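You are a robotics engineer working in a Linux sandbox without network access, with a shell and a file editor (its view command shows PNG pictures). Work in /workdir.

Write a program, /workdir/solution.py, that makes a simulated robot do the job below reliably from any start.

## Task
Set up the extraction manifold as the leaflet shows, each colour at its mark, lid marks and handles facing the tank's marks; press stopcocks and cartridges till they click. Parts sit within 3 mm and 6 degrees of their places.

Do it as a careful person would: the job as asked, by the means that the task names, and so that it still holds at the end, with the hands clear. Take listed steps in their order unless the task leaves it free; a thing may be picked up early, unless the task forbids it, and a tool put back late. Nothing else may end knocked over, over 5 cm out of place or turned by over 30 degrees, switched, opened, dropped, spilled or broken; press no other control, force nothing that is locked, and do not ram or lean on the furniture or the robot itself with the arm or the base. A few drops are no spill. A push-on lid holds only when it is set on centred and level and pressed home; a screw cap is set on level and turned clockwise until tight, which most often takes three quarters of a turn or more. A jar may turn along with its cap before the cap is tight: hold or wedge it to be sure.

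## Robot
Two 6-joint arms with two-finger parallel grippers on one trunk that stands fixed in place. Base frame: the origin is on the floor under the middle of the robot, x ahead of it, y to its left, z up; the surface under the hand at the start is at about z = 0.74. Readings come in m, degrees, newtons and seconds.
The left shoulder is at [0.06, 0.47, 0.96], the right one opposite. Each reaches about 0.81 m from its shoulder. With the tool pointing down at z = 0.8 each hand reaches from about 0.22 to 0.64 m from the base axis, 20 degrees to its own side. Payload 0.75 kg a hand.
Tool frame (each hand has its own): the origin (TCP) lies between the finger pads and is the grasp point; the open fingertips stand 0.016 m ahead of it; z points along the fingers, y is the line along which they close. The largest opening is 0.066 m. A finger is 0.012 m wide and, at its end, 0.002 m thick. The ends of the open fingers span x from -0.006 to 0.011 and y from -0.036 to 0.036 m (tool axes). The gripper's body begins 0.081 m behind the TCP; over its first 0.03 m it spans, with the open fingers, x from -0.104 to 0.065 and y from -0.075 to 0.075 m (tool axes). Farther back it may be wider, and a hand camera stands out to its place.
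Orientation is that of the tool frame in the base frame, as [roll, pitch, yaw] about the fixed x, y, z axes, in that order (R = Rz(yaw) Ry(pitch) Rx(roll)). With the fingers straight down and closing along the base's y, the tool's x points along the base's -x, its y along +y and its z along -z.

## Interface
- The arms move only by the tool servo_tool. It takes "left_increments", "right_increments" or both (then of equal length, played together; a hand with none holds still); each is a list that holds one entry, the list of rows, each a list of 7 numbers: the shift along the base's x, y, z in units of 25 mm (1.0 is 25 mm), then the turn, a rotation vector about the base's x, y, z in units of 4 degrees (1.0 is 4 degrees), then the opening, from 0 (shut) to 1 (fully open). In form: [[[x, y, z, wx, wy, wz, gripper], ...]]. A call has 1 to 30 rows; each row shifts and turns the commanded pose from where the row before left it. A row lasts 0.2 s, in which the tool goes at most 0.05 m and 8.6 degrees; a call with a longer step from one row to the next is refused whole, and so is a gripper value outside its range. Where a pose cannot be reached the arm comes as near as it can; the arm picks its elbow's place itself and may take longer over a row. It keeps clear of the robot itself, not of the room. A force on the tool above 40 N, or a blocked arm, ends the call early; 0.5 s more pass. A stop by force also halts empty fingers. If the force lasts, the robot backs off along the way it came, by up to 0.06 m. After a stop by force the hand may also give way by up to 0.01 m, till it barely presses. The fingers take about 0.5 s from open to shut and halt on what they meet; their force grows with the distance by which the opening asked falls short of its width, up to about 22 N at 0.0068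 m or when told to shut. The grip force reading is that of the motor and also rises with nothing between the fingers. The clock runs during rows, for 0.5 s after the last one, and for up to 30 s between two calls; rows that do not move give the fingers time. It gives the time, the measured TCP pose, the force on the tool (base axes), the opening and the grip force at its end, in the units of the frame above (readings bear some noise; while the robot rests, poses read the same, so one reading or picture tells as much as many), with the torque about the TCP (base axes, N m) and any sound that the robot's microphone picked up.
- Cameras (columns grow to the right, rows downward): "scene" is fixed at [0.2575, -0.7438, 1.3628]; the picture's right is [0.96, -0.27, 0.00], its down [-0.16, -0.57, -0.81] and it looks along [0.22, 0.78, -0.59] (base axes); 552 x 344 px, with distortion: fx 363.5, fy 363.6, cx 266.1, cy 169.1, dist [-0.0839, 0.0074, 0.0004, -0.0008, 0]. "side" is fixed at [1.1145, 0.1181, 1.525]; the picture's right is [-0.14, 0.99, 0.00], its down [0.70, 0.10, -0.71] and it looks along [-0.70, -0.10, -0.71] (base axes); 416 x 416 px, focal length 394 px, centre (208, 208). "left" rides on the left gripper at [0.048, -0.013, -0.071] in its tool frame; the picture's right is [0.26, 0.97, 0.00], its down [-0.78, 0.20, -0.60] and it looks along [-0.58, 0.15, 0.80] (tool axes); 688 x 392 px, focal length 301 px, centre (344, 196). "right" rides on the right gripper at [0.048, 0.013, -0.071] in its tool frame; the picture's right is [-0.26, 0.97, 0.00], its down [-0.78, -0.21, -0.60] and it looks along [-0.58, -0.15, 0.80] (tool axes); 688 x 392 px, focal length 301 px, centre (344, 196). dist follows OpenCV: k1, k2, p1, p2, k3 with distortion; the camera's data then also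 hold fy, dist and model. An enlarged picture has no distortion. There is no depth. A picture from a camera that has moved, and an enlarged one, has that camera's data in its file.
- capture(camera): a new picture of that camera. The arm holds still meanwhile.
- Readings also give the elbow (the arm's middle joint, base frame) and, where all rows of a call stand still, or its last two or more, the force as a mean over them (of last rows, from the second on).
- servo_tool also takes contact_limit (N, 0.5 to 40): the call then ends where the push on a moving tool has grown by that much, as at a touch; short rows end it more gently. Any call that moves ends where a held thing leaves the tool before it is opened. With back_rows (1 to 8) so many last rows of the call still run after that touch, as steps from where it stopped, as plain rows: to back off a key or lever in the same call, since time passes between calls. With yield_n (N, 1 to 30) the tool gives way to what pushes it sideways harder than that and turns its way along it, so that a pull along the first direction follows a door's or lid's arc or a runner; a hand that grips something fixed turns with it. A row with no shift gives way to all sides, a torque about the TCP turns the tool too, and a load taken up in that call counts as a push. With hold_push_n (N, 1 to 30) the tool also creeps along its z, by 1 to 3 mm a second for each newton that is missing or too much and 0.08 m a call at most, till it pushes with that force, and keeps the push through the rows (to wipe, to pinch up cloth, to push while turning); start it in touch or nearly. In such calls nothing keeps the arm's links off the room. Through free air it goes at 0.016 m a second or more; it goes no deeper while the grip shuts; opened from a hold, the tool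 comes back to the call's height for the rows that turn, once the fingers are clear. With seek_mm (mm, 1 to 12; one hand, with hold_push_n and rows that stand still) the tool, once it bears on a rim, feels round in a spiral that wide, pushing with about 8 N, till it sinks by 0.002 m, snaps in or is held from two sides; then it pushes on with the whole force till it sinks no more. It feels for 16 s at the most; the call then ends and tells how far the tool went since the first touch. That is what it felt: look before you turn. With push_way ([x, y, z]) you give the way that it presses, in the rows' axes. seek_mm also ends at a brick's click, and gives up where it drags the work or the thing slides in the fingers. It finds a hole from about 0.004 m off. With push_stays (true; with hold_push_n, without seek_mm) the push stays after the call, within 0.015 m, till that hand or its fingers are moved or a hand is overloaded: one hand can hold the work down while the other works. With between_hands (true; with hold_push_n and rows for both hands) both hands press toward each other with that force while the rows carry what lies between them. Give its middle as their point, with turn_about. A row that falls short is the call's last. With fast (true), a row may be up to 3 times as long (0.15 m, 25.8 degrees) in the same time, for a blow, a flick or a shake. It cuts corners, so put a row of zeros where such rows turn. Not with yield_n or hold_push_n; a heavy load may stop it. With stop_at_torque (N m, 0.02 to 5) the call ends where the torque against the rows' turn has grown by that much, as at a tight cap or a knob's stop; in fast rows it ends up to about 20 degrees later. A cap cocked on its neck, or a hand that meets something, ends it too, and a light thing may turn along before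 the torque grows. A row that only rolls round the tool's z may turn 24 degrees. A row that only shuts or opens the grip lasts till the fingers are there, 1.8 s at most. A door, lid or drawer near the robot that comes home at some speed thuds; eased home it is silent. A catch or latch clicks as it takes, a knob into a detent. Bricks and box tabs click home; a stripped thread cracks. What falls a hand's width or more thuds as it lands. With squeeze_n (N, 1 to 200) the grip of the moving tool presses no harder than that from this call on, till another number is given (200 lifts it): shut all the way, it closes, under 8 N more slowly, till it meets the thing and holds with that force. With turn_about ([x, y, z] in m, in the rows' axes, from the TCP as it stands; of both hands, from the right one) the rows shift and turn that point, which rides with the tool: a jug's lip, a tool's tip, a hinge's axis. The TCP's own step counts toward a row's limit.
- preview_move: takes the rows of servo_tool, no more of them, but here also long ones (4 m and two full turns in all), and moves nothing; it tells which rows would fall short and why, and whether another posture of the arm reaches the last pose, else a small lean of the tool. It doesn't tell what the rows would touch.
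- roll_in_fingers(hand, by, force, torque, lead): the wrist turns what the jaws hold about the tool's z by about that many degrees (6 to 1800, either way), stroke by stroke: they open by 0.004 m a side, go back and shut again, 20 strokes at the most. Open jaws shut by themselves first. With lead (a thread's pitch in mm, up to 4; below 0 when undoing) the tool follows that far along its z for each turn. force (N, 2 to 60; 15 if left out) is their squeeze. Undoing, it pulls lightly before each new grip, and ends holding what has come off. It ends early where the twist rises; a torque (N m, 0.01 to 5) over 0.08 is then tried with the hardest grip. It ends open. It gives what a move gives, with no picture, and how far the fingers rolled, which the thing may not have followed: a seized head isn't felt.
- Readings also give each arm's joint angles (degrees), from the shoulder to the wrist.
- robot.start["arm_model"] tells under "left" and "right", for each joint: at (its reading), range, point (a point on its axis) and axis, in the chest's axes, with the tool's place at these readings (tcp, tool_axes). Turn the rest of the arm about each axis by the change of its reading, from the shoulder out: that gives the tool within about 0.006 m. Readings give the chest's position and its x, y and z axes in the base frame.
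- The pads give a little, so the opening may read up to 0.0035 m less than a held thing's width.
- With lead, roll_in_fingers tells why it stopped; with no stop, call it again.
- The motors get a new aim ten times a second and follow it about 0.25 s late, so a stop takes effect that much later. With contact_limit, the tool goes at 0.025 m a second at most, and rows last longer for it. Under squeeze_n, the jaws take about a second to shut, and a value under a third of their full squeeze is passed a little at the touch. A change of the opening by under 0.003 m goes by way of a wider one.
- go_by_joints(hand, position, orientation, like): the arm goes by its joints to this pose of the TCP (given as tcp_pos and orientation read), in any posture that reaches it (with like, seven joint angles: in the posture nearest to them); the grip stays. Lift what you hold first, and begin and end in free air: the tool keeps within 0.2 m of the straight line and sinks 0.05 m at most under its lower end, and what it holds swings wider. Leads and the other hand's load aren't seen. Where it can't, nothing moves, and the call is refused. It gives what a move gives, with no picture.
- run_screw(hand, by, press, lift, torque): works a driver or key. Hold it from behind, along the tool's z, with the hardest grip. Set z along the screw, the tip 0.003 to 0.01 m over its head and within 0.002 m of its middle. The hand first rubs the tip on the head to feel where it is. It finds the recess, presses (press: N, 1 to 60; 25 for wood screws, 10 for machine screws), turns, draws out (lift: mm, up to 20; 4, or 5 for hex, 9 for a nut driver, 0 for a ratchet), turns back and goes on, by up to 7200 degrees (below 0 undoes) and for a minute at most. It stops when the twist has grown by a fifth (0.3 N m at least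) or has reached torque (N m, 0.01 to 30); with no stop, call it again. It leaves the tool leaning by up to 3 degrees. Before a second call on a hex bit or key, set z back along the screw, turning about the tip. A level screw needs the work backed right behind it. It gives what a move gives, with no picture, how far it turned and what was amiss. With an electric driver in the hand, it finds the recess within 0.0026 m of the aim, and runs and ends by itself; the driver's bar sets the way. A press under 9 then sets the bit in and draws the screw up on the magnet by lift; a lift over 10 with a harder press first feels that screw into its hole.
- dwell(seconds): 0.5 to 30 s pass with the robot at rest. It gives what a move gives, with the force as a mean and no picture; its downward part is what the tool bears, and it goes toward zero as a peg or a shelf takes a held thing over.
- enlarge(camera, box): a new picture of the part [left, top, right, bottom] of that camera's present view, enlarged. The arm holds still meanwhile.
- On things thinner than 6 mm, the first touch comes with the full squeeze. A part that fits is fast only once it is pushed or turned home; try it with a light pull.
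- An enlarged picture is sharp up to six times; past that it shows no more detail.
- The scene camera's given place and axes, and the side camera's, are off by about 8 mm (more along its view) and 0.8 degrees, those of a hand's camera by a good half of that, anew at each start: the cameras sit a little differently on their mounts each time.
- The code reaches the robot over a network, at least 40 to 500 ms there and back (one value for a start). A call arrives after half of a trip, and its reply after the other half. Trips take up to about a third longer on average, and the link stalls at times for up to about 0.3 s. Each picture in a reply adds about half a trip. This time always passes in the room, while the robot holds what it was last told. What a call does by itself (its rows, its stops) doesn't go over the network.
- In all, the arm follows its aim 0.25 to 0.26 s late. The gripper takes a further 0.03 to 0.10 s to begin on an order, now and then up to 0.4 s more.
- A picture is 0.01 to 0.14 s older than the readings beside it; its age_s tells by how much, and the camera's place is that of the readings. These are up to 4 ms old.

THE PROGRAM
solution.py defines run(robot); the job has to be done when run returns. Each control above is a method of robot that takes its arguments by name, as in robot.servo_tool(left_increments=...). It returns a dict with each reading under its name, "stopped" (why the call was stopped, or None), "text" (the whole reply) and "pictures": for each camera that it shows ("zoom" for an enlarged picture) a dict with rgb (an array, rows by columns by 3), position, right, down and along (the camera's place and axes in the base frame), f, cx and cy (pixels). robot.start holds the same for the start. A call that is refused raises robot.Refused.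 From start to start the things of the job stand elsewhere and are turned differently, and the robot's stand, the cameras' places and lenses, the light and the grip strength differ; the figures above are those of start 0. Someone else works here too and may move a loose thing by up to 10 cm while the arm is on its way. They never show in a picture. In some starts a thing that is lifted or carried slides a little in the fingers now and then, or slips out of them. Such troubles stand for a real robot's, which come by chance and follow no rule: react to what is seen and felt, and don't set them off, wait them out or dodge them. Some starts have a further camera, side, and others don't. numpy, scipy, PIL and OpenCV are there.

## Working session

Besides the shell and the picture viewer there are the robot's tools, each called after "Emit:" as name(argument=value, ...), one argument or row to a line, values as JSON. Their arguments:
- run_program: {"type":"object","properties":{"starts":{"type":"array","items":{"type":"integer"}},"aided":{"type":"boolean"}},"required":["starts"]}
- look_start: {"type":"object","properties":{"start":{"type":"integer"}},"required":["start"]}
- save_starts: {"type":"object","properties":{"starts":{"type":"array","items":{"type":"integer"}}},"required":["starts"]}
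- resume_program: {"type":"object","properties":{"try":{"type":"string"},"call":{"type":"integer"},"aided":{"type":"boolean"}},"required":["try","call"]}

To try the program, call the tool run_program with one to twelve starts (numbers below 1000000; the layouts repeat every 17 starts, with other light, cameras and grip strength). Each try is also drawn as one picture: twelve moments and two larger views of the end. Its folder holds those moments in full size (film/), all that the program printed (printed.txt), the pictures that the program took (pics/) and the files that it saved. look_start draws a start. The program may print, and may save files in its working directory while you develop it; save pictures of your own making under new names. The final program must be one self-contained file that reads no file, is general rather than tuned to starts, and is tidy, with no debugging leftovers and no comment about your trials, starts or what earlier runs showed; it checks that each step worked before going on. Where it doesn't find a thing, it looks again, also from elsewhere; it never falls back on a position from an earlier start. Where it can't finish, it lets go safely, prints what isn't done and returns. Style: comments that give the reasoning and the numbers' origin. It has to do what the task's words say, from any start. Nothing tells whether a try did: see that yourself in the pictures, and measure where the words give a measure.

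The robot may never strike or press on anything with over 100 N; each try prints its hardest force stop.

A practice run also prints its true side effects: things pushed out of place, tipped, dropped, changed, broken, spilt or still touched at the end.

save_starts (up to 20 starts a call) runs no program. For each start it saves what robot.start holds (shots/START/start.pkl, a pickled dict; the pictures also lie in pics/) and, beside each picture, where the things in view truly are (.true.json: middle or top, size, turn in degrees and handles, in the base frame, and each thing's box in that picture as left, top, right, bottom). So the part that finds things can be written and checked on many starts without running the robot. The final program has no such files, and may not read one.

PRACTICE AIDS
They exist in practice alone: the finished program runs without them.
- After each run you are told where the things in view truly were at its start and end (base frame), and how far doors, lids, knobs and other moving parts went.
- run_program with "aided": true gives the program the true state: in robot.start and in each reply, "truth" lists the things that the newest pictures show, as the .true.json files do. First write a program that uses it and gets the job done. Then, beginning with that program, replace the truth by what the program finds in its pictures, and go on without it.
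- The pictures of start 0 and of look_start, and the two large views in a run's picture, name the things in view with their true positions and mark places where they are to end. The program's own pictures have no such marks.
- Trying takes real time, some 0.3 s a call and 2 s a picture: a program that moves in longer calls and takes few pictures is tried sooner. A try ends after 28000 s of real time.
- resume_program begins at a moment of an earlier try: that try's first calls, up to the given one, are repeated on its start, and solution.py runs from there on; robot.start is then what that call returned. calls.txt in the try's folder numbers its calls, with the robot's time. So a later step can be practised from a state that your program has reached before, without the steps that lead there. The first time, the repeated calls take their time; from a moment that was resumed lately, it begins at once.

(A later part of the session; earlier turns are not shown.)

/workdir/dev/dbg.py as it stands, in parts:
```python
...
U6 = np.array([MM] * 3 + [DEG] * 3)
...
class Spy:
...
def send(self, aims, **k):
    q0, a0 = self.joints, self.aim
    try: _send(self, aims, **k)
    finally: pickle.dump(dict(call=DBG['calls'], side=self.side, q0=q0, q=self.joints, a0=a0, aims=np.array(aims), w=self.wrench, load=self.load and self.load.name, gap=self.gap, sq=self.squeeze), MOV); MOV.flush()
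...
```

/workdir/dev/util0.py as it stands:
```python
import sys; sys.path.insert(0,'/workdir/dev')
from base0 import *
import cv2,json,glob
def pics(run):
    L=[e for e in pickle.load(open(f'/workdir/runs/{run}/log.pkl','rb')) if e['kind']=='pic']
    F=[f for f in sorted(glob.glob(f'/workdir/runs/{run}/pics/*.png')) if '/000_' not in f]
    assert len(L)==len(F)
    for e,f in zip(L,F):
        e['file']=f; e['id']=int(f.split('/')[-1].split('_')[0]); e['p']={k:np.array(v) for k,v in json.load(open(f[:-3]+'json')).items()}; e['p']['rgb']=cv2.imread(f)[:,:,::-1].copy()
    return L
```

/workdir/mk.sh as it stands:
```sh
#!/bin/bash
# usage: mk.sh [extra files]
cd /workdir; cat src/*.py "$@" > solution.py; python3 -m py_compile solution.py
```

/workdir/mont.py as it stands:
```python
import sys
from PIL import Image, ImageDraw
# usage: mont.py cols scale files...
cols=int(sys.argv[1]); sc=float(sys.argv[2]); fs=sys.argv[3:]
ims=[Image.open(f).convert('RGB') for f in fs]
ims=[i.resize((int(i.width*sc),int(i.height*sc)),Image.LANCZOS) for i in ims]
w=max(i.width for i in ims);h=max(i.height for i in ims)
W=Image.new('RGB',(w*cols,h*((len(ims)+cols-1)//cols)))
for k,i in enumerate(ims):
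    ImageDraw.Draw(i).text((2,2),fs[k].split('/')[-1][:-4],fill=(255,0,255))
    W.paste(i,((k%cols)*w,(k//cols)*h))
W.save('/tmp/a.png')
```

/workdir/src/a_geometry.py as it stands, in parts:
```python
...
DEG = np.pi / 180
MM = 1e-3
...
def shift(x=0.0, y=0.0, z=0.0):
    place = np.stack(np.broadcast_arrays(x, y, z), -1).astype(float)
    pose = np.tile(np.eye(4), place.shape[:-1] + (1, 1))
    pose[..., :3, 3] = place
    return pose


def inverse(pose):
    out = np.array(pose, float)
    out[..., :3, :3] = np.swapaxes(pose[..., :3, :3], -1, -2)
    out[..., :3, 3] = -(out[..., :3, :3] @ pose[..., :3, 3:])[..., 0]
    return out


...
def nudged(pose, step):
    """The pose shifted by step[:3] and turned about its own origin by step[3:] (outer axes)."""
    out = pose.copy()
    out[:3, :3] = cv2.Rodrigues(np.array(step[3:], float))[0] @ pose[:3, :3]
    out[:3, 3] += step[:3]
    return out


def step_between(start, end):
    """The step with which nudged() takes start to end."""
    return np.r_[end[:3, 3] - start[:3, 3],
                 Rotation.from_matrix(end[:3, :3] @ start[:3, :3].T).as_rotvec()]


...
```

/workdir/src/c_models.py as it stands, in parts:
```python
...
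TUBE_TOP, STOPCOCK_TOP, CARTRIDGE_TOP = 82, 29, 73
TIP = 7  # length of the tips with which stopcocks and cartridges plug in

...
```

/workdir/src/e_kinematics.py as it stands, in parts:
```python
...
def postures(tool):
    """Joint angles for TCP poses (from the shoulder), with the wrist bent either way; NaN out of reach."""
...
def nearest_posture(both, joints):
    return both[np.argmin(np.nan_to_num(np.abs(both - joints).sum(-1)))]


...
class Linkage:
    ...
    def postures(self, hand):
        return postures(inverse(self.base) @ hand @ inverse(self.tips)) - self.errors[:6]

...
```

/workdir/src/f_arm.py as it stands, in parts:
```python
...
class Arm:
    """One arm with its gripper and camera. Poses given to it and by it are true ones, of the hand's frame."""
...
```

```bash
cd /workdir/runs; cut -c1-150 009_start16/log.txt | grep -v "^[0-9]*s c[0-9]* grip" | sed 's/stopcock/sc/; s/cartridge/ca/'
```

```text
6s c2 plan rack 0.8L(-94,z78 l0)
15s c5 v1 rack m0.87 n94 [6.1 -10. -1.1 -0.1 -0.8 -1.6] err [5.5 -9.9 -1.1] tilt 0.8/0 yaw -91.6/-90.0
17s c6 settle left 1 [-1. -0.4 -1.6 -0.2 0.3 -0.3]
24s c10 settle left 3 [-1.2 -0.4 -0.2 -0.1 0.2 -0.1]
29s c13 v2 rack m0.72 n77 [0.6 -0.4 0.2 0.1 -0.2 0.1] err [5.8 -9.6 -0.8] tilt 0.7/0 yaw -91.4/-90.0
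29s c13 plan rack -0.1L(-94,z78 l0)
34s c15 v3 tank m0.85 n145 [-2.9 -7.4 1.1 -0.1 -0. -1.9] err [-3.4 -7.2 1.1] tilt 0.1/0 yaw -102.9/-101.0
38s c17 v4 rack m0.81 n76 [-0.3 0.1 -0.1 -0. 0.4 -0. ] err [-2.3 -8.6 -1.2] tilt 0.4/1 yaw -102.5/-101.0
41s c19 settle left 2 [0.5 0.2 0.1 -0. -0.2 -0.1]
41s c20 v5 rack m0.79 n76 [0.1 0.1 -0. 0.2 -0.1 0.1] err [-2.7 -7.9 -2. ] tilt 0.3/0 yaw -103.0/-101.0
50s c25 settle left 5 [0.2 1.1 0.7 0. 0.1 0. ]
52s c26 lowered rack 92.0 [0.5 -0.5 0.8 -0.1 -0.2 -0.1] [3.7 -3.9 -1. ]
54s c27 lowered rack 87.0 [0.9 0.6 -0.2 0.1 -0.1 -0. ] [0.4 -1.7 -0.6]
56s c28 lowered rack 72.0 [-0.7 1.6 0.1 -0.1 -0.1 0. ] [-4.3 4.5 -2.6]
58s c29 lowered rack 57.0 [-1.2 1.6 -0.6 -0. -0.1 -0. ] [-2.2 3.8 -3.5]
60s c30 lowered rack 42.0 [-1.2 1.6 0.2 -0.1 -0.1 -0.1] [-3.1 2.9 -2. ]
62s c31 lowered rack 27.0 [-1.2 1.8 0.6 -0.1 -0.1 -0. ] [-1.1 2.8 -1.8]
64s c32 lowered rack 12.0 [-1.6 1.7 1.6 -0.2 -0.2 -0. ] [-1.8 1.8 -1.9]
68s c35 v6 rack m0.86 n107 [-0.9 1.8 2.2 -0.2 -0. -0. ] err [-1.8 -7.7 -1.8] tilt 0.3/0 yaw -103.0/-101.0
68s c35 RESULT rack [-0.9 1.8 2.2 -0.2 -0. -0. ] truly [-1.9 -2.5 5. ] tilt 0 yaw 0
68s c35 plan red tube 0.0L(0,z71 l0)
72s c37 v7 red tube m0.73 n22 [3.8 -7.4 1.9 0.4 0.6 -0. ] err [4.2 -7.6 1.9] tilt 0.7/0 yaw -90.0/-90.0
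76s c39 settle left 2 [-0.2 0.4 -1.1 -0.1 0. -0. ]
80s c41 settle left 1 [0.9 -0.2 0.2 -0.2 -0.1 0.1]
84s c44 v8 red tube m0.68 n17 [1.2 -1. -0.5 -1.2 -1.1 -0. ] err [4.3 -7.8 1.5] tilt 1.1/2 yaw -90.2/-93.0
84s c44 plan red tube -1.0L(-0,z72 l2^)
89s c46 v9 red tube m0.67 n17 [-0.1 -0.2 0.1 -0.2 0. -0. ] err [-2.1 -8.1 0.9] tilt 0.3/0 yaw -88.1/-91.0
89s c46 v10 rack m0.91 n78 [0.4 0.4 -0.1 0.2 -0.1 0.1] err [-1.5 -7.4 -1.9] tilt 0.2/0 yaw -102.8/-101.0
94s c48 settle left 2 [0.4 -0.2 -1.2 -0.1 -0.1 0.2]
94s c49 v11 red tube m0.68 n17 [-0.1 -0. -0.1 -0. 0.1 0. ] err [-2.1 -8.4 0.5] tilt 0.3/1 yaw -87.6/-90.0
94s c49 v12 rack m0.75 n66 [-0.3 0. 0.3 0.3 -0.1 0. ] err [-2. -7.6 -1.6] tilt 0.3/0 yaw -102.8/-101.0
101s c53 settle left 4 [0.2 0.6 -0.2 0.1 -0.1 -0. ]
103s c54 lowered red tube 40.0 [0.3 0.1 -0. -0. -0.2 -0.1] [-3.4 4. -1.6]
104s c55 lowered red tube 30.0 [0.2 0.3 -1. -0. -0.2 -0. ] [-2.6 2.3 -1.3]
106s c56 lowered red tube 15.0 [-0.1 0.8 0.4 -0.2 -0.3 0. ] [-3.6 4.8 -0.7]
109s c57 lowered red tube 0.0 [0.6 -0.4 3.1 -0.5 -0.5 0.1] [-1.8 2.3 1.1]
113s c60 v13 red tube m0.58 n22 [-0.4 0.4 2.1 0.3 1.4 0. ] err [-2. -8. -0.3] tilt 1.2/0 yaw -87.8/-91.0
113s c60 RESULT red tube [-0.4 0.4 2.1 0.3 1.4 0. ] truly [-0.2 -0.5 1. ] tilt 0 yaw 11
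113s c60 plan blue tube 0.3L(1,z71 l20)
118s c62 v14 blue tube m0.77 n27 [5.1 -7.1 1.3 0.4 0.5 -0. ] err [5.5 -7.4 1.3] tilt 0.6/0 yaw -90.0/-90.0
125s c66 settle left 4 [1.3 -0.4 0.4 -0.2 -0.3 -0.2]
132s c70 settle left 3 [1.1 -1.5 1.8 -0.2 -0.5 -0. ]
136s c73 v15 blue tube m0.74 n23 [2.4 -1.7 -0.9 -0.9 -2. -0. ] err [6.1 -8. 0.9] tilt 1.5/1 yaw -89.8/-92.0
136s c73 plan blue tube -0.8L(1,z74 l18)
141s c75 v16 blue tube m0.74 n23 [-0.1 -0.3 -0.4 -0.3 0.3 0. ] err [-4.1 -8. -0.1] tilt 1.3/1 yaw -73.0/-76.0
141s c75 v17 rack m0.86 n64 [1.5 -0.1 -0.1 -0. -0.1 -0.3] err [-2.5 -7.7 -1.8] tilt 0.4/0 yaw -103.1/-102.0
147s c78 settle left 3 [0.5 0.4 1. -0.1 -0.2 0.2]
147s c79 v18 blue tube m0.74 n23 [-0.1 -0.2 0.2 -0.1 -0. -0. ] err [-4. -7.8 0.3] tilt 0.7/1 yaw -72.9/-77.0
147s c79 v19 rack m0.74 n80 [-0.2 -0.1 0.7 -0.1 -0.2 -0.1] err [-2.8 -7.8 -1. ] tilt 0.6/0 yaw -103.2/-102.0
154s c83 settle left 4 [0.5 0.4 1.1 0. 0.1 0.3]
156s c84 lowered blue tube 40.0 [1.8 -2.6 5.5 -0.7 -0.5 -0.1] [1.8 -4.6 3.9]
161s c85 wiggled 1.2 [-0.4 0.2 -2.1 -0.1 0.1 -0.1] [-1.2 2.6 -1.8]
163s c86 lowered blue tube 30.0 [-0.2 0. -0. -0.4 -0.2 -0.1] [-0.2 -0.5 -0.5]
165s c87 lowered blue tube 15.0 [-1.1 0.6 -0.6 -0.4 -0.1 -0.2] [0.7 -1.1 -0.1]
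167s c88 lowered blue tube 0.0 [2.2 -0.7 3.3 -0.7 -0.5 0.2] [2.1 -3.6 0.4]
171s c91 v20 blue tube m0.48 n25 [-0.6 0.5 1. 0.4 1.6 0. ] err [-4. -7.9 -1.2] tilt 1.1/0 yaw -73.2/-79.0
171s c91 RESULT blue tube [0. 0. 0. 0. 0. 0.] truly [-1.6 -1.9 1. ] tilt 0 yaw 22
171s c91 plan lid 0.5L(0,z26 l0)
177s c93 v21 lid m0.87 n186 [5.7 -12. -0.8 0.6 0.7 -1.5] err [5.9 -12.2 -0.8] tilt 0.9/0 yaw -91.5/-90.0
183s c96 settle left 3 [-0.4 -0.6 0.6 -0.2 -0.1 -0.2]
188s c99 settle left 2 [-0.5 0.3 -0.6 0.1 0.1 0. ]
193s c102 v22 lid m0.79 n168 [-1. -0.4 -0.4 -0.5 0.1 0.1] err [5.7 -12.3 -1.4] tilt 1.2/0 yaw -91.5/-90.0
193s c102 plan lid -0.6L(-0,z26 l1)
197s c104 v23 tank m0.53 n73 [0.3 0.1 1.3 -0. 0. 0.4] err [-2.1 -7.2 3. ] tilt 0.6/0 yaw -102.7/-101.0
200s c106 v24 lid m0.78 n168 [0. -0. -0. 0. -0.1 0. ] err [-3. -7.5 -1.6] tilt 0.9/2 yaw -102.9/-102.0
203s c108 settle left 2 [0.2 0.1 1.1 -0. -0.2 0.2]
203s c109 v25 lid m0.76 n168 [0. -0. -0. -0.1 -0. -0. ] err [-2.5 -7.4 -1.7] tilt 0.8/2 yaw -102.6/-101.0
212s c114 settle left 5 [-0.2 -1.6 -0.5 -0.2 -0.1 -0. ]
214s c115 lowered lid 15.8 [0.3 1.1 0.4 0.1 -0.1 0.1] [-0.8 0.3 -1.9]
216s c116 lowered lid 0.0 [-0.8 0.4 1.3 -0. 0. 0.1] [-5.4 6.8 -1.5]
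220s c119 v26 lid m0.89 n170 [-0.7 1.7 -2.8 0.8 -0.1 -0.1] err [-1.9 -7.4 -0. ] tilt 1.2/0 yaw -102.8/-101.0
220s c119 RESULT lid [-0.7 1.7 -2.8 0.8 -0.1 -0.1] truly [-1.1 -1.3 0.4] tilt 0 yaw 0
220s c119 plan yellow sc 1.8R(-0,z12 l105^)(0,z22 l0)
230s c122 v27 yellow sc m0.81 n62 [-7.3 -8.1 1.6 1.4 -1.1 -1.4] err [-7.1 -7.6 1.4] tilt 125.3/124 yaw -79.4/-78.0
236s c125 settle right 3 [0.1 -0.3 0.7 0. -0.1 -0. ]
238s c126 settle right 0 [-0.4 0.5 0.6 0.2 -0.1 -0.1]
241s c129 v28 yellow sc m0.75 n24 [0.2 -0.2 1.6 0.3 -0.2 -0.3] err [-6.2 -7.4 2.1] tilt 125.4/124 yaw -80.0/-78.0
241s c129 plan yellow sc 1.9R(0,z12 l105^)(0,z22 l0)
251s c132 v29 yellow sc m0.75 n71 [-1.1 -0.3 -5.6 0.1 -1.8 -0.1] err [-1.2 -10.2 -0.3] tilt 57.7/56 yaw -145.8/-145.0
256s c134 settle left 2 [-0.5 0. -0.9 0.1 0.1 0. ]
262s c138 settle left 3 [-0.2 0.7 -0.9 0.3 0.1 0. ]
273s c143 v30 yellow sc m0.69 n46 [-0.4 -0.2 0.5 -0.8 -1.3 0.9] err [-1.5 -10.4 0. ] tilt 59.4/56 yaw -144.4/-144.0
273s c143 plan yellow sc -1.0L(-1,z22 l2^)
277s c145 v31 yellow sc m0.62 n44 [0.5 0.1 0.7 0. -2.5 0.3] err [-2.4 -8.6 0.7] tilt 4.9/2 yaw -102.2/-101.0
277s c145 v32 lid m0.66 n89 [-0.4 -0.6 -2. -0.2 0.1 0.2] err [-2.2 -7.9 -2.1] tilt 1.0/0 yaw -102.6/-101.0
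284s c148 settle left 3 [-0.3 0.1 -0.4 0.2 0.1 -0.1]
284s c149 v33 yellow sc m0.66 n43 [-0.3 0.3 -0. 0.5 1.1 0.8] err [-2.5 -7.6 0.6] tilt 1.7/5 yaw -102.0/-101.0
284s c149 v34 lid m0.63 n97 [-0.4 -0. 1.6 0.1 0. 0. ] err [-2.6 -7.9 -0.4] tilt 1.1/0 yaw -102.6/-101.0
292s c154 settle left 5 [-1.4 -0.1 2.5 0. 0.3 -0. ]
294s c155 lowered yellow sc 0.0 [0.8 1. 1.7 -0.2 -0.2 0.3] [-0.3 -0.2 0.6]
296s c156 TEXT ['heard: snap'] None
296s c156 press [2.8 -4.1 4.9] [-0.1 -0. 0.1 0. -0.1 0. ] [0. 0.6 0.1 0.1 -0. 0. ]
297s c157 pushed 1.5 [0.6 0.6 1.6 -0.3 -0.2 0.2]
297s c158 v35 yellow sc m0.70 n41 [0.3 -0.3 -0.3 -0.6 -0. 0.9] err [-2.4 -7.5 0. ] tilt 0.8/2 yaw -101.5/-100.0
299s c159 TEXT ['heard: pop'] None
301s c161 v36 yellow sc m0.49 n70 [0.8 0.1 -1.3 -1.5 1.1 0.9] err [-2. -7.7 -2.5] tilt 0.9/0 yaw -101.7/-100.0
301s c161 RESULT yellow sc [0. 0. 0. 0. 0. 0.] truly [0.4 -0.2 1.1] tilt 0 yaw 1
301s c161 plan green sc 1.9R(1,z11 l90^)(-0,z22 l15)
312s c164 v37 green sc m0.71 n67 [-5.6 -11.9 2.2 -0.4 -0.3 -2.2] err [-5.5 -11.6 2.1] tilt 124.3/124 yaw -96.2/-94.0
320s c168 settle right 4 [0.2 0.4 -0.2 0. -0. -0. ]
323s c170 settle right 1 [0.9 0.1 0.7 -0.2 -0.2 -0.1]
327s c173 v38 green sc m0.39 n17 [3.7 -1. -0.7 2. 6.4 -2.1] err [-1.9 -10.9 2.4] tilt 117.7/124 yaw -98.1/-94.0
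327s c173 plan green sc 1.7R(1,z10 l90^)(0,z22 l15)
342s c177 v39 green sc m0.74 n56 [0.3 0.5 -1.4 -1.4 -2.2 -1.3] err [-2. -8.8 -1.6] tilt 102.4/100 yaw -122.0/-121.0
348s c180 settle left 3 [0.1 0.2 0.4 -0. -0.1 -0.1]
351s c182 settle left 1 [-0.3 0. 0.5 -0.1 -0.2 -0. ]
361s c187 v40 green sc m0.60 n43 [0.8 -0.3 -0.5 0.8 1.7 1.8] err [-1.5 -9.4 -0.2] tilt 100.7/100 yaw -121.7/-121.0
361s c187 plan green sc -0.9L(-0,z23 l18)
367s c190 v41 green sc m0.62 n45 [0.2 0.4 1.2 -3.1 -2.7 1.3] err [-7.2 -10.1 0.3] tilt 49.1/45 yaw -149.0/-150.0
367s c190 v42 lid m0.00 n0 [0. 0. 0. 0. 0. 0.] err [-3.6 -7.9 -0.4] tilt 1.1/0 yaw -102.6/-101.0
384s c195 settle left 5 [-0.1 1.2 0.9 -0.3 -0.1 -0. ]
384s c196 v43 green sc m0.50 n45 [0.4 0.1 -0.7 0.2 0.2 0.4] err [-2.7 -8. -1. ] tilt 1.0/4 yaw -102.2/-102.0
384s c196 v44 lid m0.61 n81 [1. -0.1 -1.3 0. 0.1 0.2] err [-2.6 -8. -1.8] tilt 1.0/0 yaw -102.4/-101.0
391s c200 settle left 4 [0.7 -0.2 -0.2 -0. -0.1 -0. ]
393s c201 lowered green sc 0.0 [2.1 -1.4 7.4 -0.8 -0.5 0. ] [-1.5 2.4 1.3]
395s c202 press [-3.2 7.9 -1.8] [0.1 0.4 -0. -0.3 0.2 -0. ] [0. 0.6 0.1 -0.3 0.1 0. ]
396s c203 pushed 1.5 [1.5 -1. 4.4 -0.5 -0.2 0.2]
397s c204 press [-1.1 2.6 6.3] [0. 0. 0.2 -0. -0.4 -0. ] [0. 1.2 0.3 -0.5 0.2 0. ]
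399s c205 pushed 3 [2.2 -2. 3.1 -0.8 -0.3 0. ]
400s c206 press [-1.6 3. 9.8] [0.1 0. 0.1 -0.2 -0.1 -0. ] [0. 1.8 0.4 -0.8 0.2 0. ]
402s c207 pushed 4.5 [2.5 -2.5 2.7 -1. -0.1 0.2]
404s c208 press [-0.6 1.7 16. ] [0.1 -0. 0.1 -0.2 -0.2 -0.1] [0.1 2.4 0.5 -1. 0.3 0. ]
405s c209 pushed 6 [2.6 -3. 2.7 -1.1 0. 0.3]
407s c210 TEXT ['heard: snap'] None
407s c210 press [-2.8 5.3 18.5] [0.2 0.3 -0.1 -0.7 0.3 -0. ] [0.1 3.3 0.7 -1.3 0.4 0. ]
409s c211 pushed 8 [1.3 -2.5 -0.2 -0.8 0.8 0.8]
409s c212 v45 green sc m0.39 n42 [0.1 0.7 2.2 1.2 1. -1.3] err [-3. -8.3 -1.2] tilt 2.0/3 yaw -102.9/-102.0
413s c215 v46 green sc m0.42 n66 [0.5 -1.2 1. 0.1 2.5 1.6] err [-2.5 -7.6 -2.1] tilt 2.4/0 yaw -100.9/-102.0
413s c215 RESULT green sc [0. 0. 0. 0. 0. 0.] truly [0.2 -0.6 1.1] tilt 0 yaw -1
413s c215 plan yellow ca 2.1R(-0,z50 l60^)
424s c218 v47 yellow ca m0.89 n74 [-3.9 -11.2 1.1 0.2 0.4 -1.9] err [-3.2 -10.2 1.4] tilt 87.6/88 yaw -124.9/-123.0
431s c222 settle right 4 [-0.2 0.1 1.4 -0. 0. -0.1]
437s c225 settle right 2 [0.1 0.5 -0.6 0.1 -0. 0. ]
440s c228 v48 yellow ca m0.58 n11 [2.2 -1.5 -1.9 2.3 3.4 -0.6] err [-3.1 -9.7 0.9] tilt 83.3/85 yaw -125.6/-121.0
440s c228 plan yellow ca -0.6R(0,z52 l56^)
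451s c231 v49 yellow ca m0.58 n11 [0.8 -0.2 -0.3 -0.2 -0.5 0. ] err [0.2 -8.2 1.1] tilt 1.9/2 yaw 75.0/111.0
451s c231 v50 lid m0.00 n0 [0. 0. 0. 0. 0. 0.] err [-3.6 -6. -1.8] tilt 1.0/0 yaw -102.4/-101.0
455s c233 settle right 2 [-0.5 -0.5 0.9 0.2 0.1 -0.3]
455s c234 v51 yellow ca m0.58 n11 [0.3 0. -0. 0. -0.2 -0. ] err [0.4 -8.6 0.9] tilt 1.4/1 yaw 77.2/114.0
455s c234 v52 lid m0.00 n0 [0. 0. 0. 0. 0. 0.] err [-3.6 -6. -1.8] tilt 1.0/0 yaw -102.4/-101.0
460s c237 TEXT ['heard: snap'] None
463s c239 settle right 5 [-0.2 0.5 0.7 0. -0.1 0.1]
465s c240 lowered yellow ca 0.0 [2. 2.4 8.6 0.4 -1.1 0.6] [0.4 1.4 4.3]
465s c241 v53 yellow ca m0.58 n11 [-0.2 0.1 0. 0. 0.1 0. ] err [0.7 -8.3 1. ] tilt 2.0/1 yaw 78.1/114.0
470s c243 TEXT ['heard: thud, thud, thud'] None
470s c244 v54 yellow ca m0.05 n50 [-0.7 1.5 -0.9 -2.1 -0. -0. ] err [74.5 -416.8 908.5] tilt 1.2/88 yaw 77.6/-143.0
470s c244 RESULT yellow ca [0. 0. 0. 0. 0. 0.] truly [-389.8 -156.1 -910.9] tilt 88 yaw -42
```

```bash
cd /workdir/runs; for s in 8 13 10; do echo == $s; grep -E "TROUB|RESULT|wiggled|TEXT|plan|tank|pushed" 009_start$s/log.txt | cut -c1-130| sed 's/stopcock/sc/; s/cartridge/ca/'; done; grep -E "rack m|lowered" 009_start8/log.txt | cut -c1-140; cd ../dev; cat > m1.py <<'E'
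from v1 import *
def moves(r):
    f=open(f'/workdir/runs/{r}/moves.pkl','rb'); M=[]
    while 1:
        try: M.append(pickle.load(f))
        except Exception: return M
def aimq(m,k=-1):
    sh=shift(.06,-.47 if m['side']=='right' else .47,.96); return nearest_posture(postures(inverse(sh)@m['aims'][k]),m['q'])
if __name__=='__main__':
  for r in sys.argv[1:]:
    for m in moves(r):
        d=(aimq(m)-m['q'])/DEG
        if np.abs(d).max()>4: print(r,m['call'],len(m['aims']),m['q0']/DEG,m['q']/DEG,d)
E
python3 m1.py 009_start{8,10,13,16}
```

```text
== 8
6s c2 plan rack 1.3L(94,z79 l30)
25s c13 plan rack 0.0L(94,z79 l30)
30s c15 v3 tank m0.48 n20 [-0.3 -2.3 -0.8 -0. -0.1 -1. ] err [-0.5 -2.5 -0.8] tilt 0.1/0 yaw -22.0/-21.0
30s c15 TROUBLE the tank is not where it was thought to be
30s c16 TROUBLE2 the left arm does not reach
34s c18 plan rack 0.0L(94,z79 l30)
36s c20 v4 tank m0.31 n19 [-0. -1.6 -0.3 0. -0. -1. ] err [-0.1 -1.9 -0.3] tilt 0.0/0 yaw -22.0/-21.0
36s c20 TROUBLE the tank is not where it was thought to be
36s c21 TROUBLE2 the left arm does not reach
39s c23 plan rack 0.0L(94,z79 l30)
40s c25 v5 tank m0.59 n20 [-0.1 -2.6 -0.6 -0. -0. -1.1] err [-0.2 -2.9 -0.6] tilt 0.0/0 yaw -22.1/-21.0
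66s c41 wiggled 1.2 [0.7 -1.4 7.7 -1.1 -1. -0.4] [0.8 -0.4 0.5]
70s c42 wiggled 2.4 [-0.9 -2.4 8. -0.8 -0.9 -0.5] [-1.5 2.4 2. ]
75s c43 wiggled 3.6 [-1.6 -2.6 9.9 -1.1 -0.9 -0.3] [1.5 -3.3 1.8]
80s c44 wiggled 5 [-0.2 -4.3 9.5 -0.9 -0.9 -0.7] [1. -1.1 1.3]
82s c46 TROUBLE the rack does not go in
== 13
6s c2 plan rack 0.8L(94,z78 l0)
26s c14 plan rack -0.3L(94,z80 l0)
32s c16 v3 tank m0.71 n134 [1.2 -1.6 1.5 -0. -0.2 -0.7] err [1.1 -1.4 1.4] tilt 0.2/0 yaw 166.3/167.0
60s c32 wiggled 1.2 [-2.2 3.3 0.3 -0.3 0. -0.3] [-2.5 2.9 -3.6]
63s c35 RESULT rack [-1.8 2.9 2.5 -0. 0.2 -0.4] truly [1.9 -1.2 5. ] tilt 0 yaw -1
63s c35 plan red tube 1.8L(-1,z72 l30)
86s c48 plan red tube 0.1L(-1,z73 l29)
106s c61 RESULT red tube [-0.4 0.2 3.8 0.1 0.2 0. ] truly [-0.6 0.4 1. ] tilt 0 yaw 86
106s c61 plan blue tube 0.0L(0,z71 l0)
125s c72 plan blue tube -1.0L(-0,z71 l0)
151s c89 RESULT blue tube [0.1 1.6 1.3 1.3 0.1 0. ] truly [0.6 -0.4 1. ] tilt 0 yaw 35
151s c89 plan lid 0.6L(-1,z26 l10)
161s c92 TROUBLE the lid is not where it was thought to be
168s c97 plan lid 0.6L(-1,z26 l10)
183s c108 plan lid -0.6L(0,z26 l10)
189s c110 v24 tank m0.09 n13 [3. -1.5 0.1 -0. -0. -0.9] err [3.1 -1.3 0.1] tilt 0.0/0 yaw 166.1/167.0
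189s c110 TROUBLE the tank is not where it was thought to be
194s c114 plan lid -0.6L(0,z26 l10)
196s c116 v25 tank m0.31 n12 [2.7 -3.1 0.1 -0. -0. -1.3] err [2.8 -2.7 0.1] tilt 0.0/0 yaw 165.7/167.0
196s c116 TROUBLE the tank is not where it was thought to be
== 10
6s c2 plan rack 0.9L(-94,z78 l0)
33s c15 plan rack -0.1L(-94,z76 l1^)
38s c17 v3 tank m0.79 n105 [3.4 -3.7 1. -0. -0. 0.1] err [3.4 -3.6 1. ] tilt 0.0/0 yaw -67.9/-68.0
65s c32 RESULT rack [-1.4 1.6 2.6 0.1 -0.2 0.2] truly [-1.8 -1.4 5. ] tilt 0 yaw 0
65s c32 plan red tube 0.0L(0,z71 l0)
86s c43 plan red tube -1.0L(0,z73 l2^)
114s c56 wiggled 1.2 [1.6 0. 4. -0.5 -0.3 0.3] [1.3 -1.3 2.7]
118s c59 RESULT red tube [0. 0. 0. 0. 0. 0.] truly [0.8 0.2 1. ] tilt 0 yaw 12
118s c59 plan blue tube 0.4L(0,z71 l10)
138s c69 plan blue tube -0.7L(0,z72 l11)
171s c86 RESULT blue tube [0. 0. 0. 0. 0. 0.] truly [-0.4 0.7 1. ] tilt 0 yaw 3
171s c86 plan lid 0.5L(-1,z26 l10^)
191s c96 plan lid -0.6L(0,z26 l10^)
196s c98 v23 tank m0.60 n69 [0.4 1.1 0. -0. -0. 0.3] err [3.4 -2.7 1.6] tilt 0.3/0 yaw -67.9/-68.0
226s c114 wiggled 1.2 [-0.5 -0.5 5.1 -0.3 -0.1 0. ] [-1.7 2. -1.7]
231s c115 wiggled 2.4 [-0.7 -0.3 6.5 -0.4 -0.4 -0.1] [-1.9 2.8 -1.9]
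236s c116 wiggled 3.6 [-0.4 -0.3 8.5 -0.6 -0.3 0. ] [-3.7 5.1 -1.9]
241s c117 wiggled 5 [-0.6 -0. 6.3 -0.5 -0.3 0. ] [0.1 -1.4 -0.9]
244s c119 TROUBLE the lid does not go in
250s c123 plan lid -0.6L(0,z26 l10^)
253s c125 v27 tank m0.58 n62 [3.5 -2.8 1.4 -0. 0. 0.1] err [3.5 -2.8 1.4] tilt 0.0/0 yaw -67.9/-68.0
276s c139 RESULT lid [-0.8 -0.6 -2.5 0.3 0.2 0.2] truly [1.1 0.6 0.4] tilt 0 yaw 0
276s c139 plan yellow sc 3.3R(-0,z23 l30)(0,z10 l75)
303s c151 plan yellow sc 3.5R(0,z22 l32)(0,z10 l75)
314s c154 TROUBLE the yellow sc is not where it was thought to be
321s c158 plan yellow sc 3.5R(0,z22 l32)(0,z10 l75)
325s c161 TROUBLE the yellow sc is not where it was thought to be
334s c165 plan yellow sc 3.5R(0,z22 l32)(0,z10 l75)
338s c168 TROUBLE the yellow sc is not where it was thought to be
12s c5 v1 rack m0.77 n98 [-0.4 -0.2 -0.4 0. -0.9 -0.2] err [-1.1 -0.2 -0.4] tilt 0.9/0 yaw -90.2/-90.0
25s c13 v2 rack m0.81 n61 [0.4 -0.3 -0.7 -0.4 -0.1 -0.3] err [-0.8 -1. -0.6] tilt 0.7/1 yaw -90.0/-90.0
43s c27 v6 rack m0.82 n62 [-0.4 0.4 -0.7 0.2 0.3 0.1] err [-0.2 -1.1 -1.4] tilt 0.7/1 yaw 157.9/158.0
49s c32 v7 rack m0.83 n62 [-0.1 -0.1 -0.2 -0.1 -0. 0.1] err [-0.1 -0.6 -1. ] tilt 0.3/1 yaw 158.1/158.0
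58s c38 lowered rack 92.0 [-0.1 -0.4 1.4 -0.1 -0.1 -0.1] [-3.8 4.5 -2.5]
59s c39 lowered rack 87.0 [0.5 0.2 3.5 -0.2 -0.4 -0.5] [-4.9 6.9 -2.3]
61s c40 lowered rack 72.0 [1.3 -1.2 8.2 -1. -0.9 -0.4] [-2.1 3.3 0.4]
80s c45 v8 rack m0.82 n54 [7. 5.1 6.7 1.8 -4.3 1.4] err [0.6 -0.8 -0.9] tilt 5.6/6 yaw 158.6/159.0
009_start8 14 24 [-43.94  18.21  94.29  25.01  43.23 -48.6 ] [-42.45  60.09  14.61 -29.77  98.76  67.97] [-0.64 -7.39 13.4   0.53 -7.23  6.85]
009_start10 87 24 [-59.88  44.07  54.63  12.53  77.87 -69.15] [-22.36  27.33  95.39   9.18  65.38  62.94] [-0.37 -0.94  3.09  2.   -4.42 -1.52]
009_start10 153 24 [-13.62 -25.08 103.2    0.78  85.6   -1.71] [-30.67   4.85 111.49  -2.85   1.41  32.37] [-14.37  23.49   6.06  19.27 -69.72   4.83]
009_start10 156 3 [-30.68   4.93 111.31  -2.7    1.37  32.25] [-30.7    4.88 111.55  -3.22   1.27  32.77] [ -3.4   17.62 -21.91  96.34   2.8  -81.86]
009_start10 157 6 [-30.7    4.88 111.55  -3.22   1.27  32.77] [-24.39 -15.31 124.15 -29.73  16.59  46.48] [ -6.29  17.92 -15.94  30.89  -9.72 -18.08]
009_start10 160 17 [-24.39 -15.31 124.15 -29.73  16.59  46.48] [-27.28  -9.4  127.17 -88.92   4.81 111.03] [-17.67  36.85  -9.44 106.18 -72.98 -72.07]
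009_start10 163 3 [-27.47  -9.25 126.91 -89.5    4.43 110.92] [-27.29  -9.25 127.08 -95.5    5.09 117.02] [  0.11  19.35 -34.93  91.52   5.86 -68.78]
009_start10 164 12 [-27.29  -9.25 127.08 -95.5    5.09 117.02] [-26.11 -33.38 153.06 -87.41  10.93  87.25] [ -1.16  21.57 -29.69  56.08  -2.64 -34.59]
009_start10 167 21 [-26.11 -33.38 153.06 -87.41  10.93  87.25] [ -25.23  -20.78  153.4  -165.53    9.31  174.23] [ -20.14   48.31  -35.9     2.36   58.67 -315.15]
009_start10 170 3 [ -25.25  -20.65  153.19 -166.38    9.48  174.77] [ -25.28  -20.56  153.39 -165.93    9.83  174.72] [  5.51  16.55 -53.69  78.75 -22.55 -38.88]
009_start10 171 15 [ -25.28  -20.56  153.39 -165.93    9.83  174.72] [ -26.13    5.08  171.04 -157.97   48.56  157.13] [  0.88 -31.12 -20.98  85.47 -45.21 -75.97]
009_start13 36 25 [-53.37  31.35  75.08  -0.57  74.67  53.63] [-39.78   1.38 131.04  42.78  40.71 -85.01] [ 1.36  0.34  1.86  0.7  -4.31 -0.58]
009_start13 91 39 [-50.67  37.9   65.16  -1.4   77.56  41.25] [ -18.     43.41   66.42    9.51   77.62 -108.28] [ 0.71 -1.75  3.94 -0.94 -5.32  0.49]
009_start16 92 22 [-66.81  44.8   53.97  17.27  72.91 -57.22] [-19.35  34.16  81.85  -1.44  69.45  71.6 ] [-0.45 -0.8   2.94  1.95 -4.41 -0.51]
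009_start16 130 21 [  8.26  27.25 105.36   8.35  25.5   -4.52] [33.83 44.12 46.23 54.77 78.2  78.06] [-0.15 -3.22  5.67  2.77 -1.91 -3.68]
009_start16 142 20 [30.28 42.41 44.39 54.23 83.29 79.46] [ 10.85 -24.02 100.82   1.4   89.64  -2.49] [ 1.15 -0.98  4.18 -1.4  -4.64  2.49]
009_start16 189 31 [-58.85  30.37 120.39  -5.15 -81.77  49.14] [-62.14  29.87  91.24 -34.37  -2.04  37.89] [ -2.38   6.57 -32.2   50.54  79.07 -91.54]
009_start16 192 35 [-62.17  29.87  91.21 -34.58  -2.09  37.86] [-73.4   19.24  85.63  12.63  45.07 -41.95] [ 10.65  19.2  -24.13  -0.82  22.63  -9.76]
009_start16 193 15 [-73.4   19.24  85.63  12.63  45.07 -41.95] [-64.48  30.04  74.98  12.47  65.13 -51.5 ] [  1.73   8.41 -13.48  -0.66   8.08  -0.21]
009_start16 230 42 [ 50.09  59.45  47.51 -24.69  71.86  94.61] [ 75.91  45.18  49.91 -50.82  88.16 -86.24] [ 0.68 -4.41  8.65 -1.54 -4.99  4.94]
```

```bash
cd /workdir/runs; sed -n '/c96 plan/,/c139 RES/p' 009_start10/log.txt | cut -c1-140; cd ..; ls runs/009_start8/film; rm -f /tmp/a.png; python3 mont.py 3 0.75 runs/009_start8/v00{5,7,8}.jpg runs/009_start16/v0{35,36,44,45,48,51}.jpg
```

```text
191s c96 plan lid -0.6L(0,z26 l10^)
196s c98 v23 tank m0.60 n69 [0.4 1.1 0. -0. -0. 0.3] err [3.4 -2.7 1.6] tilt 0.3/0 yaw -67.9/-68.0
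199s c100 v24 lid m0.82 n158 [0. 0. -0. 0. -0. -0.] err [2.1 -3.3 -0.8] tilt 1.1/1 yaw -68.1/-68.0
208s c105 settle left 5 [1.3 -0.1 -0.8 -0. -0. 0.1]
208s c106 v25 lid m0.83 n158 [-0. -0. -0. -0. 0. 0.] err [1.6 -2.9 -1. ] tilt 0.5/1 yaw -67.9/-68.0
217s c111 settle left 5 [-1.2 1. -0.8 0.2 0.2 -0.1]
219s c112 lowered lid 15.8 [-1. 0.8 3.2 -0.1 0. -0. ] [-3.6 4.1 -3.5]
221s c113 lowered lid 0.0 [-0.4 -0.5 6.9 -0.5 -0.3 0. ] [-5.3 6. -3.1]
226s c114 wiggled 1.2 [-0.5 -0.5 5.1 -0.3 -0.1 0. ] [-1.7 2. -1.7]
231s c115 wiggled 2.4 [-0.7 -0.3 6.5 -0.4 -0.4 -0.1] [-1.9 2.8 -1.9]
236s c116 wiggled 3.6 [-0.4 -0.3 8.5 -0.6 -0.3 0. ] [-3.7 5.1 -1.9]
241s c117 wiggled 5 [-0.6 -0. 6.3 -0.5 -0.3 0. ] [0.1 -1.4 -0.9]
241s c118 v26 lid m0.81 n158 [-0. -0. -0. -0.1 0. -0. ] err [1.7 -3.2 -1.2] tilt 0.9/1 yaw -67.9/-68.0
244s c119 TROUBLE the lid does not go in
248s c122 grip right 30.0 30.1 [-1.1 -0.2 -1.1]
250s c123 plan lid -0.6L(0,z26 l10^)
253s c125 v27 tank m0.58 n62 [3.5 -2.8 1.4 -0. 0. 0.1] err [3.5 -2.8 1.4] tilt 0.0/0 yaw -67.9/-68.0
256s c127 v28 lid m0.82 n158 [-0. 0.1 0.1 0.1 -0. 0. ] err [1.8 -2.8 -0.9] tilt 0.2/1 yaw -67.8/-68.0
260s c129 settle left 2 [0.8 1.1 -0.7 -0. -0.1 -0. ]
260s c130 v29 lid m0.83 n158 [0. 0. -0. 0. -0. -0.] err [1.8 -3. -0.7] tilt 0.3/1 yaw -68.0/-68.0
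267s c134 settle left 4 [0.2 -0.3 -1.2 -0.1 -0.1 -0.1]
269s c135 lowered lid 15.8 [-1.2 1.4 2.5 0.1 0. -0.2] [-4.6 7. -3. ]
271s c136 lowered lid 0.0 [-0.9 0.1 2.6 0. 0.1 -0. ] [-6.2 7.9 -1.9]
274s c137 grip left 66.0 66.0 [0.5 -0.1 -0. ]
276s c139 v30 lid m0.90 n162 [-0.8 -0.6 -2.5 0.3 0.2 0.2] err [1.8 -2.7 -1.4] tilt 0.3/0 yaw -67.7/-68.0
276s c139 RESULT lid [-0.8 -0.6 -2.5 0.3 0.2 0.2] truly [1.1 0.6 0.4] tilt 0 yaw 0
00_0s.png
01_6s.png
02_18s.png
03_25s.png
04_30s.png
05_36s.png
06_43s.png
07_49s.png
08_61s.png
09_71s.png
10_82s.png
11_87s.png
```

View /tmp/a.png

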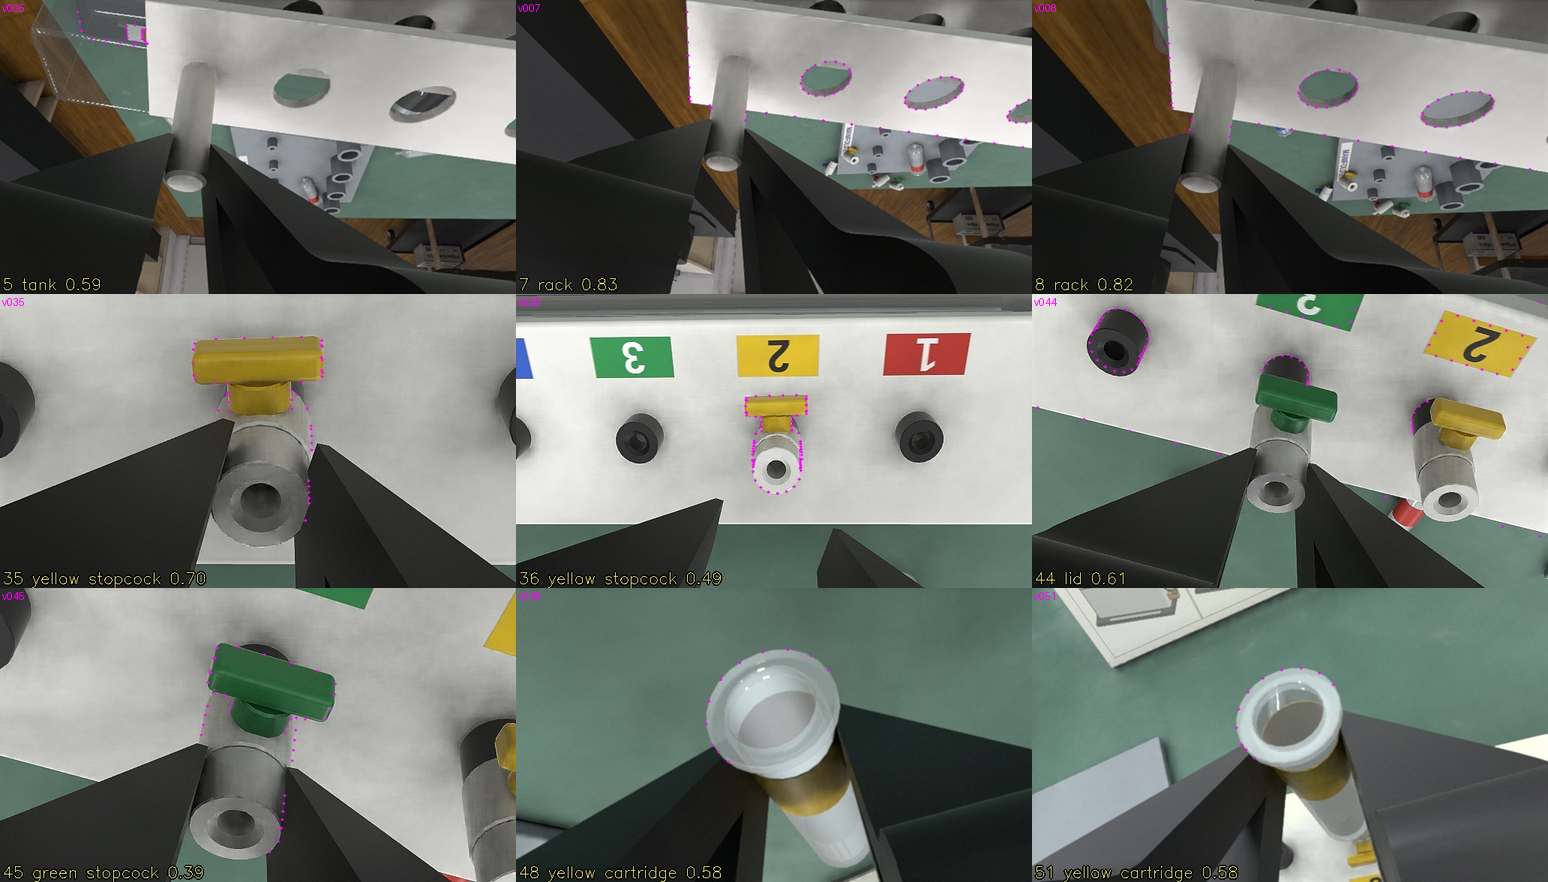

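```bash
cd /workdir; sed -n '154,160p' runs/009_start16/calls.txt; cat > dev/x1.py <<'E'
def run(robot):
    robot = Spy(robot); a = Arm(robot, 'left')
    f = open('/workdir/runs/009_start16/moves.pkl', 'rb')
    while True:
        m = pickle.load(f)
        if m['call'] == 157: break
    a.aim = A = m['aims'][-1]; a.opening = 0; H = a.hand
    def to(d, r=(0, 0, 0)):
        a.sounds = ''; a.send([nudged(A, np.r_[np.array(d) * MM, np.array(r) * DEG])] * 4)
        s = re.findall('heard: (.*)', a.sounds)
        print(d, r if any(r) else '', step_between(H, a.hand) / U6, a.force, s or ''); return ''.join(s)
    global note
    note = lambda *a: None
    to([0, 0, 0])
    for z in (-4, -8, -4, 0): to([0, 0, z])
    for z in (2, 4, 6, 8, 10, 13, 16, 20):
        if 'pop' in to([0, 0, z]): break
    for z in (2, 0, -2, -4, -6, -8, -11, -14):
        if 'snap' in to([0, 0, z]): break
    for z in (-20, -26, -10, -3): to([0, 0, z])
    for d in ([5, 3, -3], [10, 6, -3], [16, 10, -3], [0, 0, -3], [-3, 5, -3], [-6, 10, -3], [0, 0, -8], [0, 0, -3]): to(d)
    for r in (5, 10, 0): to([0, 0, -3], [0, 0, r])
    for z in (0, 3, 6, 9, 12, 16, 20):
        if 'pop' in to([0, 0, z]): break
    for z in (-8, -14, -3): to([0, 0, z])
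    a.opening = .022
    to([0, 0, -3]); to([0, 0, -3])
E
./mk.sh dev/dbg.py dev/x1.py
```

```text
154 292.2 s servo_tool
155 294.1 s servo_tool
156 295.9 s servo_tool
157 296.8 s servo_tool
158 297.1 s enlarge
159 298.9 s servo_tool
160 301.3 s servo_tool
```

Emit:
resume_program(
  try="009_start16",
  call=157,
  aided=true,
)

```text
start 16: the program ran to its end; ended at 372 s after 48 calls; force stops 0; side effects: none; picture: runs/010_start16/film.png
truly, at the start (base frame, m): glass manifold tank middle [0.343, -0.01, 0.795], turned -101.0 degrees; white tube rack middle [0.425, 0.3, 0.793], turned -90.0 degrees; manifold lid middle [0.507, 0.3, 0.768], turned -90.0 degrees; red collection tube middle [0.35, 0.274, 0.789], turned -90.0 degrees; yellow collection tube middle [0.35, 0.378, 0.789], turned -90.0 degrees; green collection tube middle [0.35, 0.222, 0.789], turned -90.0 degrees; blue collection tube middle [0.35, 0.326, 0.789], turned -90.0 degrees; red stopcock middle [0.47, -0.425, 0.75], turned -180.0 degrees; red extraction cartridge middle [0.513, 0.06, 0.749], turned -104.0 degrees; yellow stopcock middle [0.539, -0.38, 0.75], turned -78.0 degrees; yellow extraction cartridge middle [0.517, -0.077, 0.749], turned -123.0 degrees; green stopcock middle [0.502, -0.18, 0.75], turned -94.0 degrees; green extraction cartridge middle [0.31, -0.368, 0.749], turned -151.0 degrees; blue stopcock middle [0.481, -0.471, 0.75], turned 125.0 degrees; blue extraction cartridge middle [0.341, -0.453, 0.749], turned 8.0 degrees; manifold cartridge board middle [0.425, -0.31, 0.759], turned -90.0 degrees
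truly, at the end (base frame, m): glass manifold tank middle [0.343, -0.01, 0.795], turned -101.0 degrees; white tube rack middle [0.347, 0.007, 0.801], turned -101.0 degrees; manifold lid middle [0.345, 0.005, 0.848], turned -101.0 degrees; red collection tube middle [0.359, 0.066, 0.801], turned -91.0 degrees; yellow collection tube middle [0.35, 0.378, 0.789], turned -90.0 degrees; green collection tube middle [0.35, 0.222, 0.789], turned -90.0 degrees; blue collection tube middle [0.334, -0.05, 0.801], turned -79.0 degrees; red stopcock middle [0.47, -0.425, 0.75], turned -180.0 degrees; red extraction cartridge middle [0.513, 0.06, 0.749], turned -104.0 degrees; yellow stopcock middle [0.461, -0.072, 0.755], turned -20.0 degrees; yellow extraction cartridge middle [0.516, -0.117, 0.749], turned 69.0 degrees; green stopcock middle [0.502, -0.18, 0.75], turned -94.0 degrees; green extraction cartridge middle [0.31, -0.368, 0.749], turned -151.0 degrees; blue stopcock middle [0.481, -0.471, 0.75], turned 125.0 degrees; blue extraction cartridge middle [0.341, -0.453, 0.749], turned 8.0 degrees; manifold tube board middle [0.425, 0.3, 0.756], turned -90.0 degrees
 6]  [-1.   0.9  2.9  0.2  0.2 -0.1] [-2.7  4.1  0.2] 
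[0, 0, 8]  [-0.8  1.   5.6  0.3  0.2 -0.1] [-3.3  5.   0. ] 
[0, 0, 10]  [-0.8  0.9  7.3  0.4  0.2 -0.1] [-3.   5.1 -0.3] 
[0, 0, 13]  [-0.8  0.9  9.2  0.4  0.2 -0.1] [-3.1  5.1  0.1] 
[0, 0, 16]  [-0.9  1.3 11.3  0.6  0.4 -0.1] [-2.2  3.5  0. ] ['pop']
[0, 0, 2]  [ 0.8 -1.2  6.7 -0.3 -0.3 -0.1] [ 4.7 -6.5  4.2] 
[0, 0, 0]  [ 1.  -1.3  6.6 -0.4 -0.3 -0.1] [ 4.9 -6.   6.2] 
[0, 0, -2]  [ 1.6 -1.5  6.4 -0.6 -0.4  0. ] [ 4.7 -5.6  7.9] 
[0, 0, -4]  [ 1.8 -1.5  6.2 -0.8 -0.6  0. ] [ 4.6 -5.5  9. ] 
[0, 0, -6]  [ 2.4 -2.3  6.2 -1.  -0.7  0. ] [ 4.3 -5.3  9.9] 
[0, 0, -8]  [ 3.  -3.2  6.  -1.4 -1.   0. ] [ 4.  -4.6 11.3] 
[0, 0, -11]  [ 3.2 -3.6  5.9 -1.7 -1.2  0. ] [ 3.9 -4.8 12.9] 
[0, 0, -14]  [ 3.8 -3.8  5.9 -1.9 -1.3  0.1] [ 3.2 -3.9 13.8] 
[0, 0, -20]  [ 6.1 -5.5  4.9 -2.6 -1.9  0.3] [ 4.4 -4.2 15.9] 
[0, 0, -26]  [ 8.  -5.  -3.3 -2.6 -2.   0.4] [ 5.2 -5.2 14.2] 
[0, 0, -10]  [ 4.8 -2.  -2.1 -1.3 -1.   0.3] [-2.3  4.6  0.8] 
[0, 0, -3]  [ 3.4  0.3  0.3 -0.7 -0.5  0.3] [-1.3  3.3 -0.2] 
[5, 3, -3]  [ 4.4  2.1  0.2 -0.3 -0.4  0.3] [ 0.1 -0.5  0.1] 
[10, 6, -3]  [ 8.3  5.3  0.1 -0.3 -0.3  0.1] [-0.6 -0.   0.6] 
[16, 10, -3]  [13.9  9.6  0.1 -0.2 -0.2  0.1] [-3.3  3.8  0.1] 
[0, 0, -3]  [ 3.7  2.7  0.2 -0.1 -0.4  0.2] [ 2.2 -0.4  0.4] 
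[-3, 5, -3]  [ 3.   5.8 -1.9 -0.4 -0.6  0.4] [ 9.2 -9.9  1.9] 
[-6, 10, -3]  [-1.3 10.4 -2.8 -0.1 -0.3  0.3] [ 6.8 -8.7  2. ] 
[0, 0, -8]  [ 1.7  5.3 -2.1  0.1 -0.2  0.2] [-6.4 11.5  1. ] 
[0, 0, -3]  [ 1.8  5.2  0.2  0.1 -0.2  0.2] [-5.5 10.5  0.1] 
[0, 0, -3] [0, 0, 5] [ 1.7  4.7  0.3  0.4 -0.3  4.9] [-1.6  4.5  0. ] 
[0, 0, -3] [0, 0, 10] [ 3.   1.9  0.3 -0.1 -0.6  9.8] [ 1.5 -1.1  0.3] 
[0, 0, -3]  [ 3.2  2.9  1.3 -0.4 -0.3  0.9] [-1.6  3.7  0.3] 
[0, 0, 0]  [ 3.   3.2  1.9 -0.3 -0.3  0.9] [-3.3  6.7 -0. ] 
[0, 0, 3]  [ 2.9  3.5  2.3 -0.1 -0.3  0.9] [-2.4  5.3 -0. ] 
[0, 0, 6]  [ 2.7  4.4  3.2  0.  -0.1  0.9] [-1.1  3.9  0.2] 
[0, 0, 9]  [0.6 3.1 5.4 0.1 0.  0.6] [-3.2  4.3  0. ] 
[0, 0, 12]  [0.3 2.9 9.2 0.3 0.1 0.6] [-3.   5.2  0. ] 
[0, 0, 16]  [ 0.2  3.5 11.9  0.4  0.3  0.6] [-2.9  4.  -0.1] 
[0, 0, 20]  [ 0.3  2.7 15.4  0.4  0.3  0.5] [-2.5  3.9 -0.1] 
[0, 0, -8]  [ 3.5 -1.2  1.3 -1.3 -1.   0.5] [ 1.8 -2.5  4.4] 
[0, 0, -14]  [ 3.9 -0.6 -2.3 -1.3 -1.   0.6] [ 2.4 -2.3  6.8] 
[0, 0, -3]  [ 3.1  3.3 -1.3 -0.4 -0.6  0.6] [-1.6  4.8  0.1] 
[0, 0, -3]  [-0.6  2.  -1.3 -0.3 -0.1  0.4] [-3.9  6.1 -0.9] ['thud']
[0, 0, -3]  [-0.6  1.8 -1.2 -0.4 -0.1  0.4] [-4.   6.3 -1.1]
```

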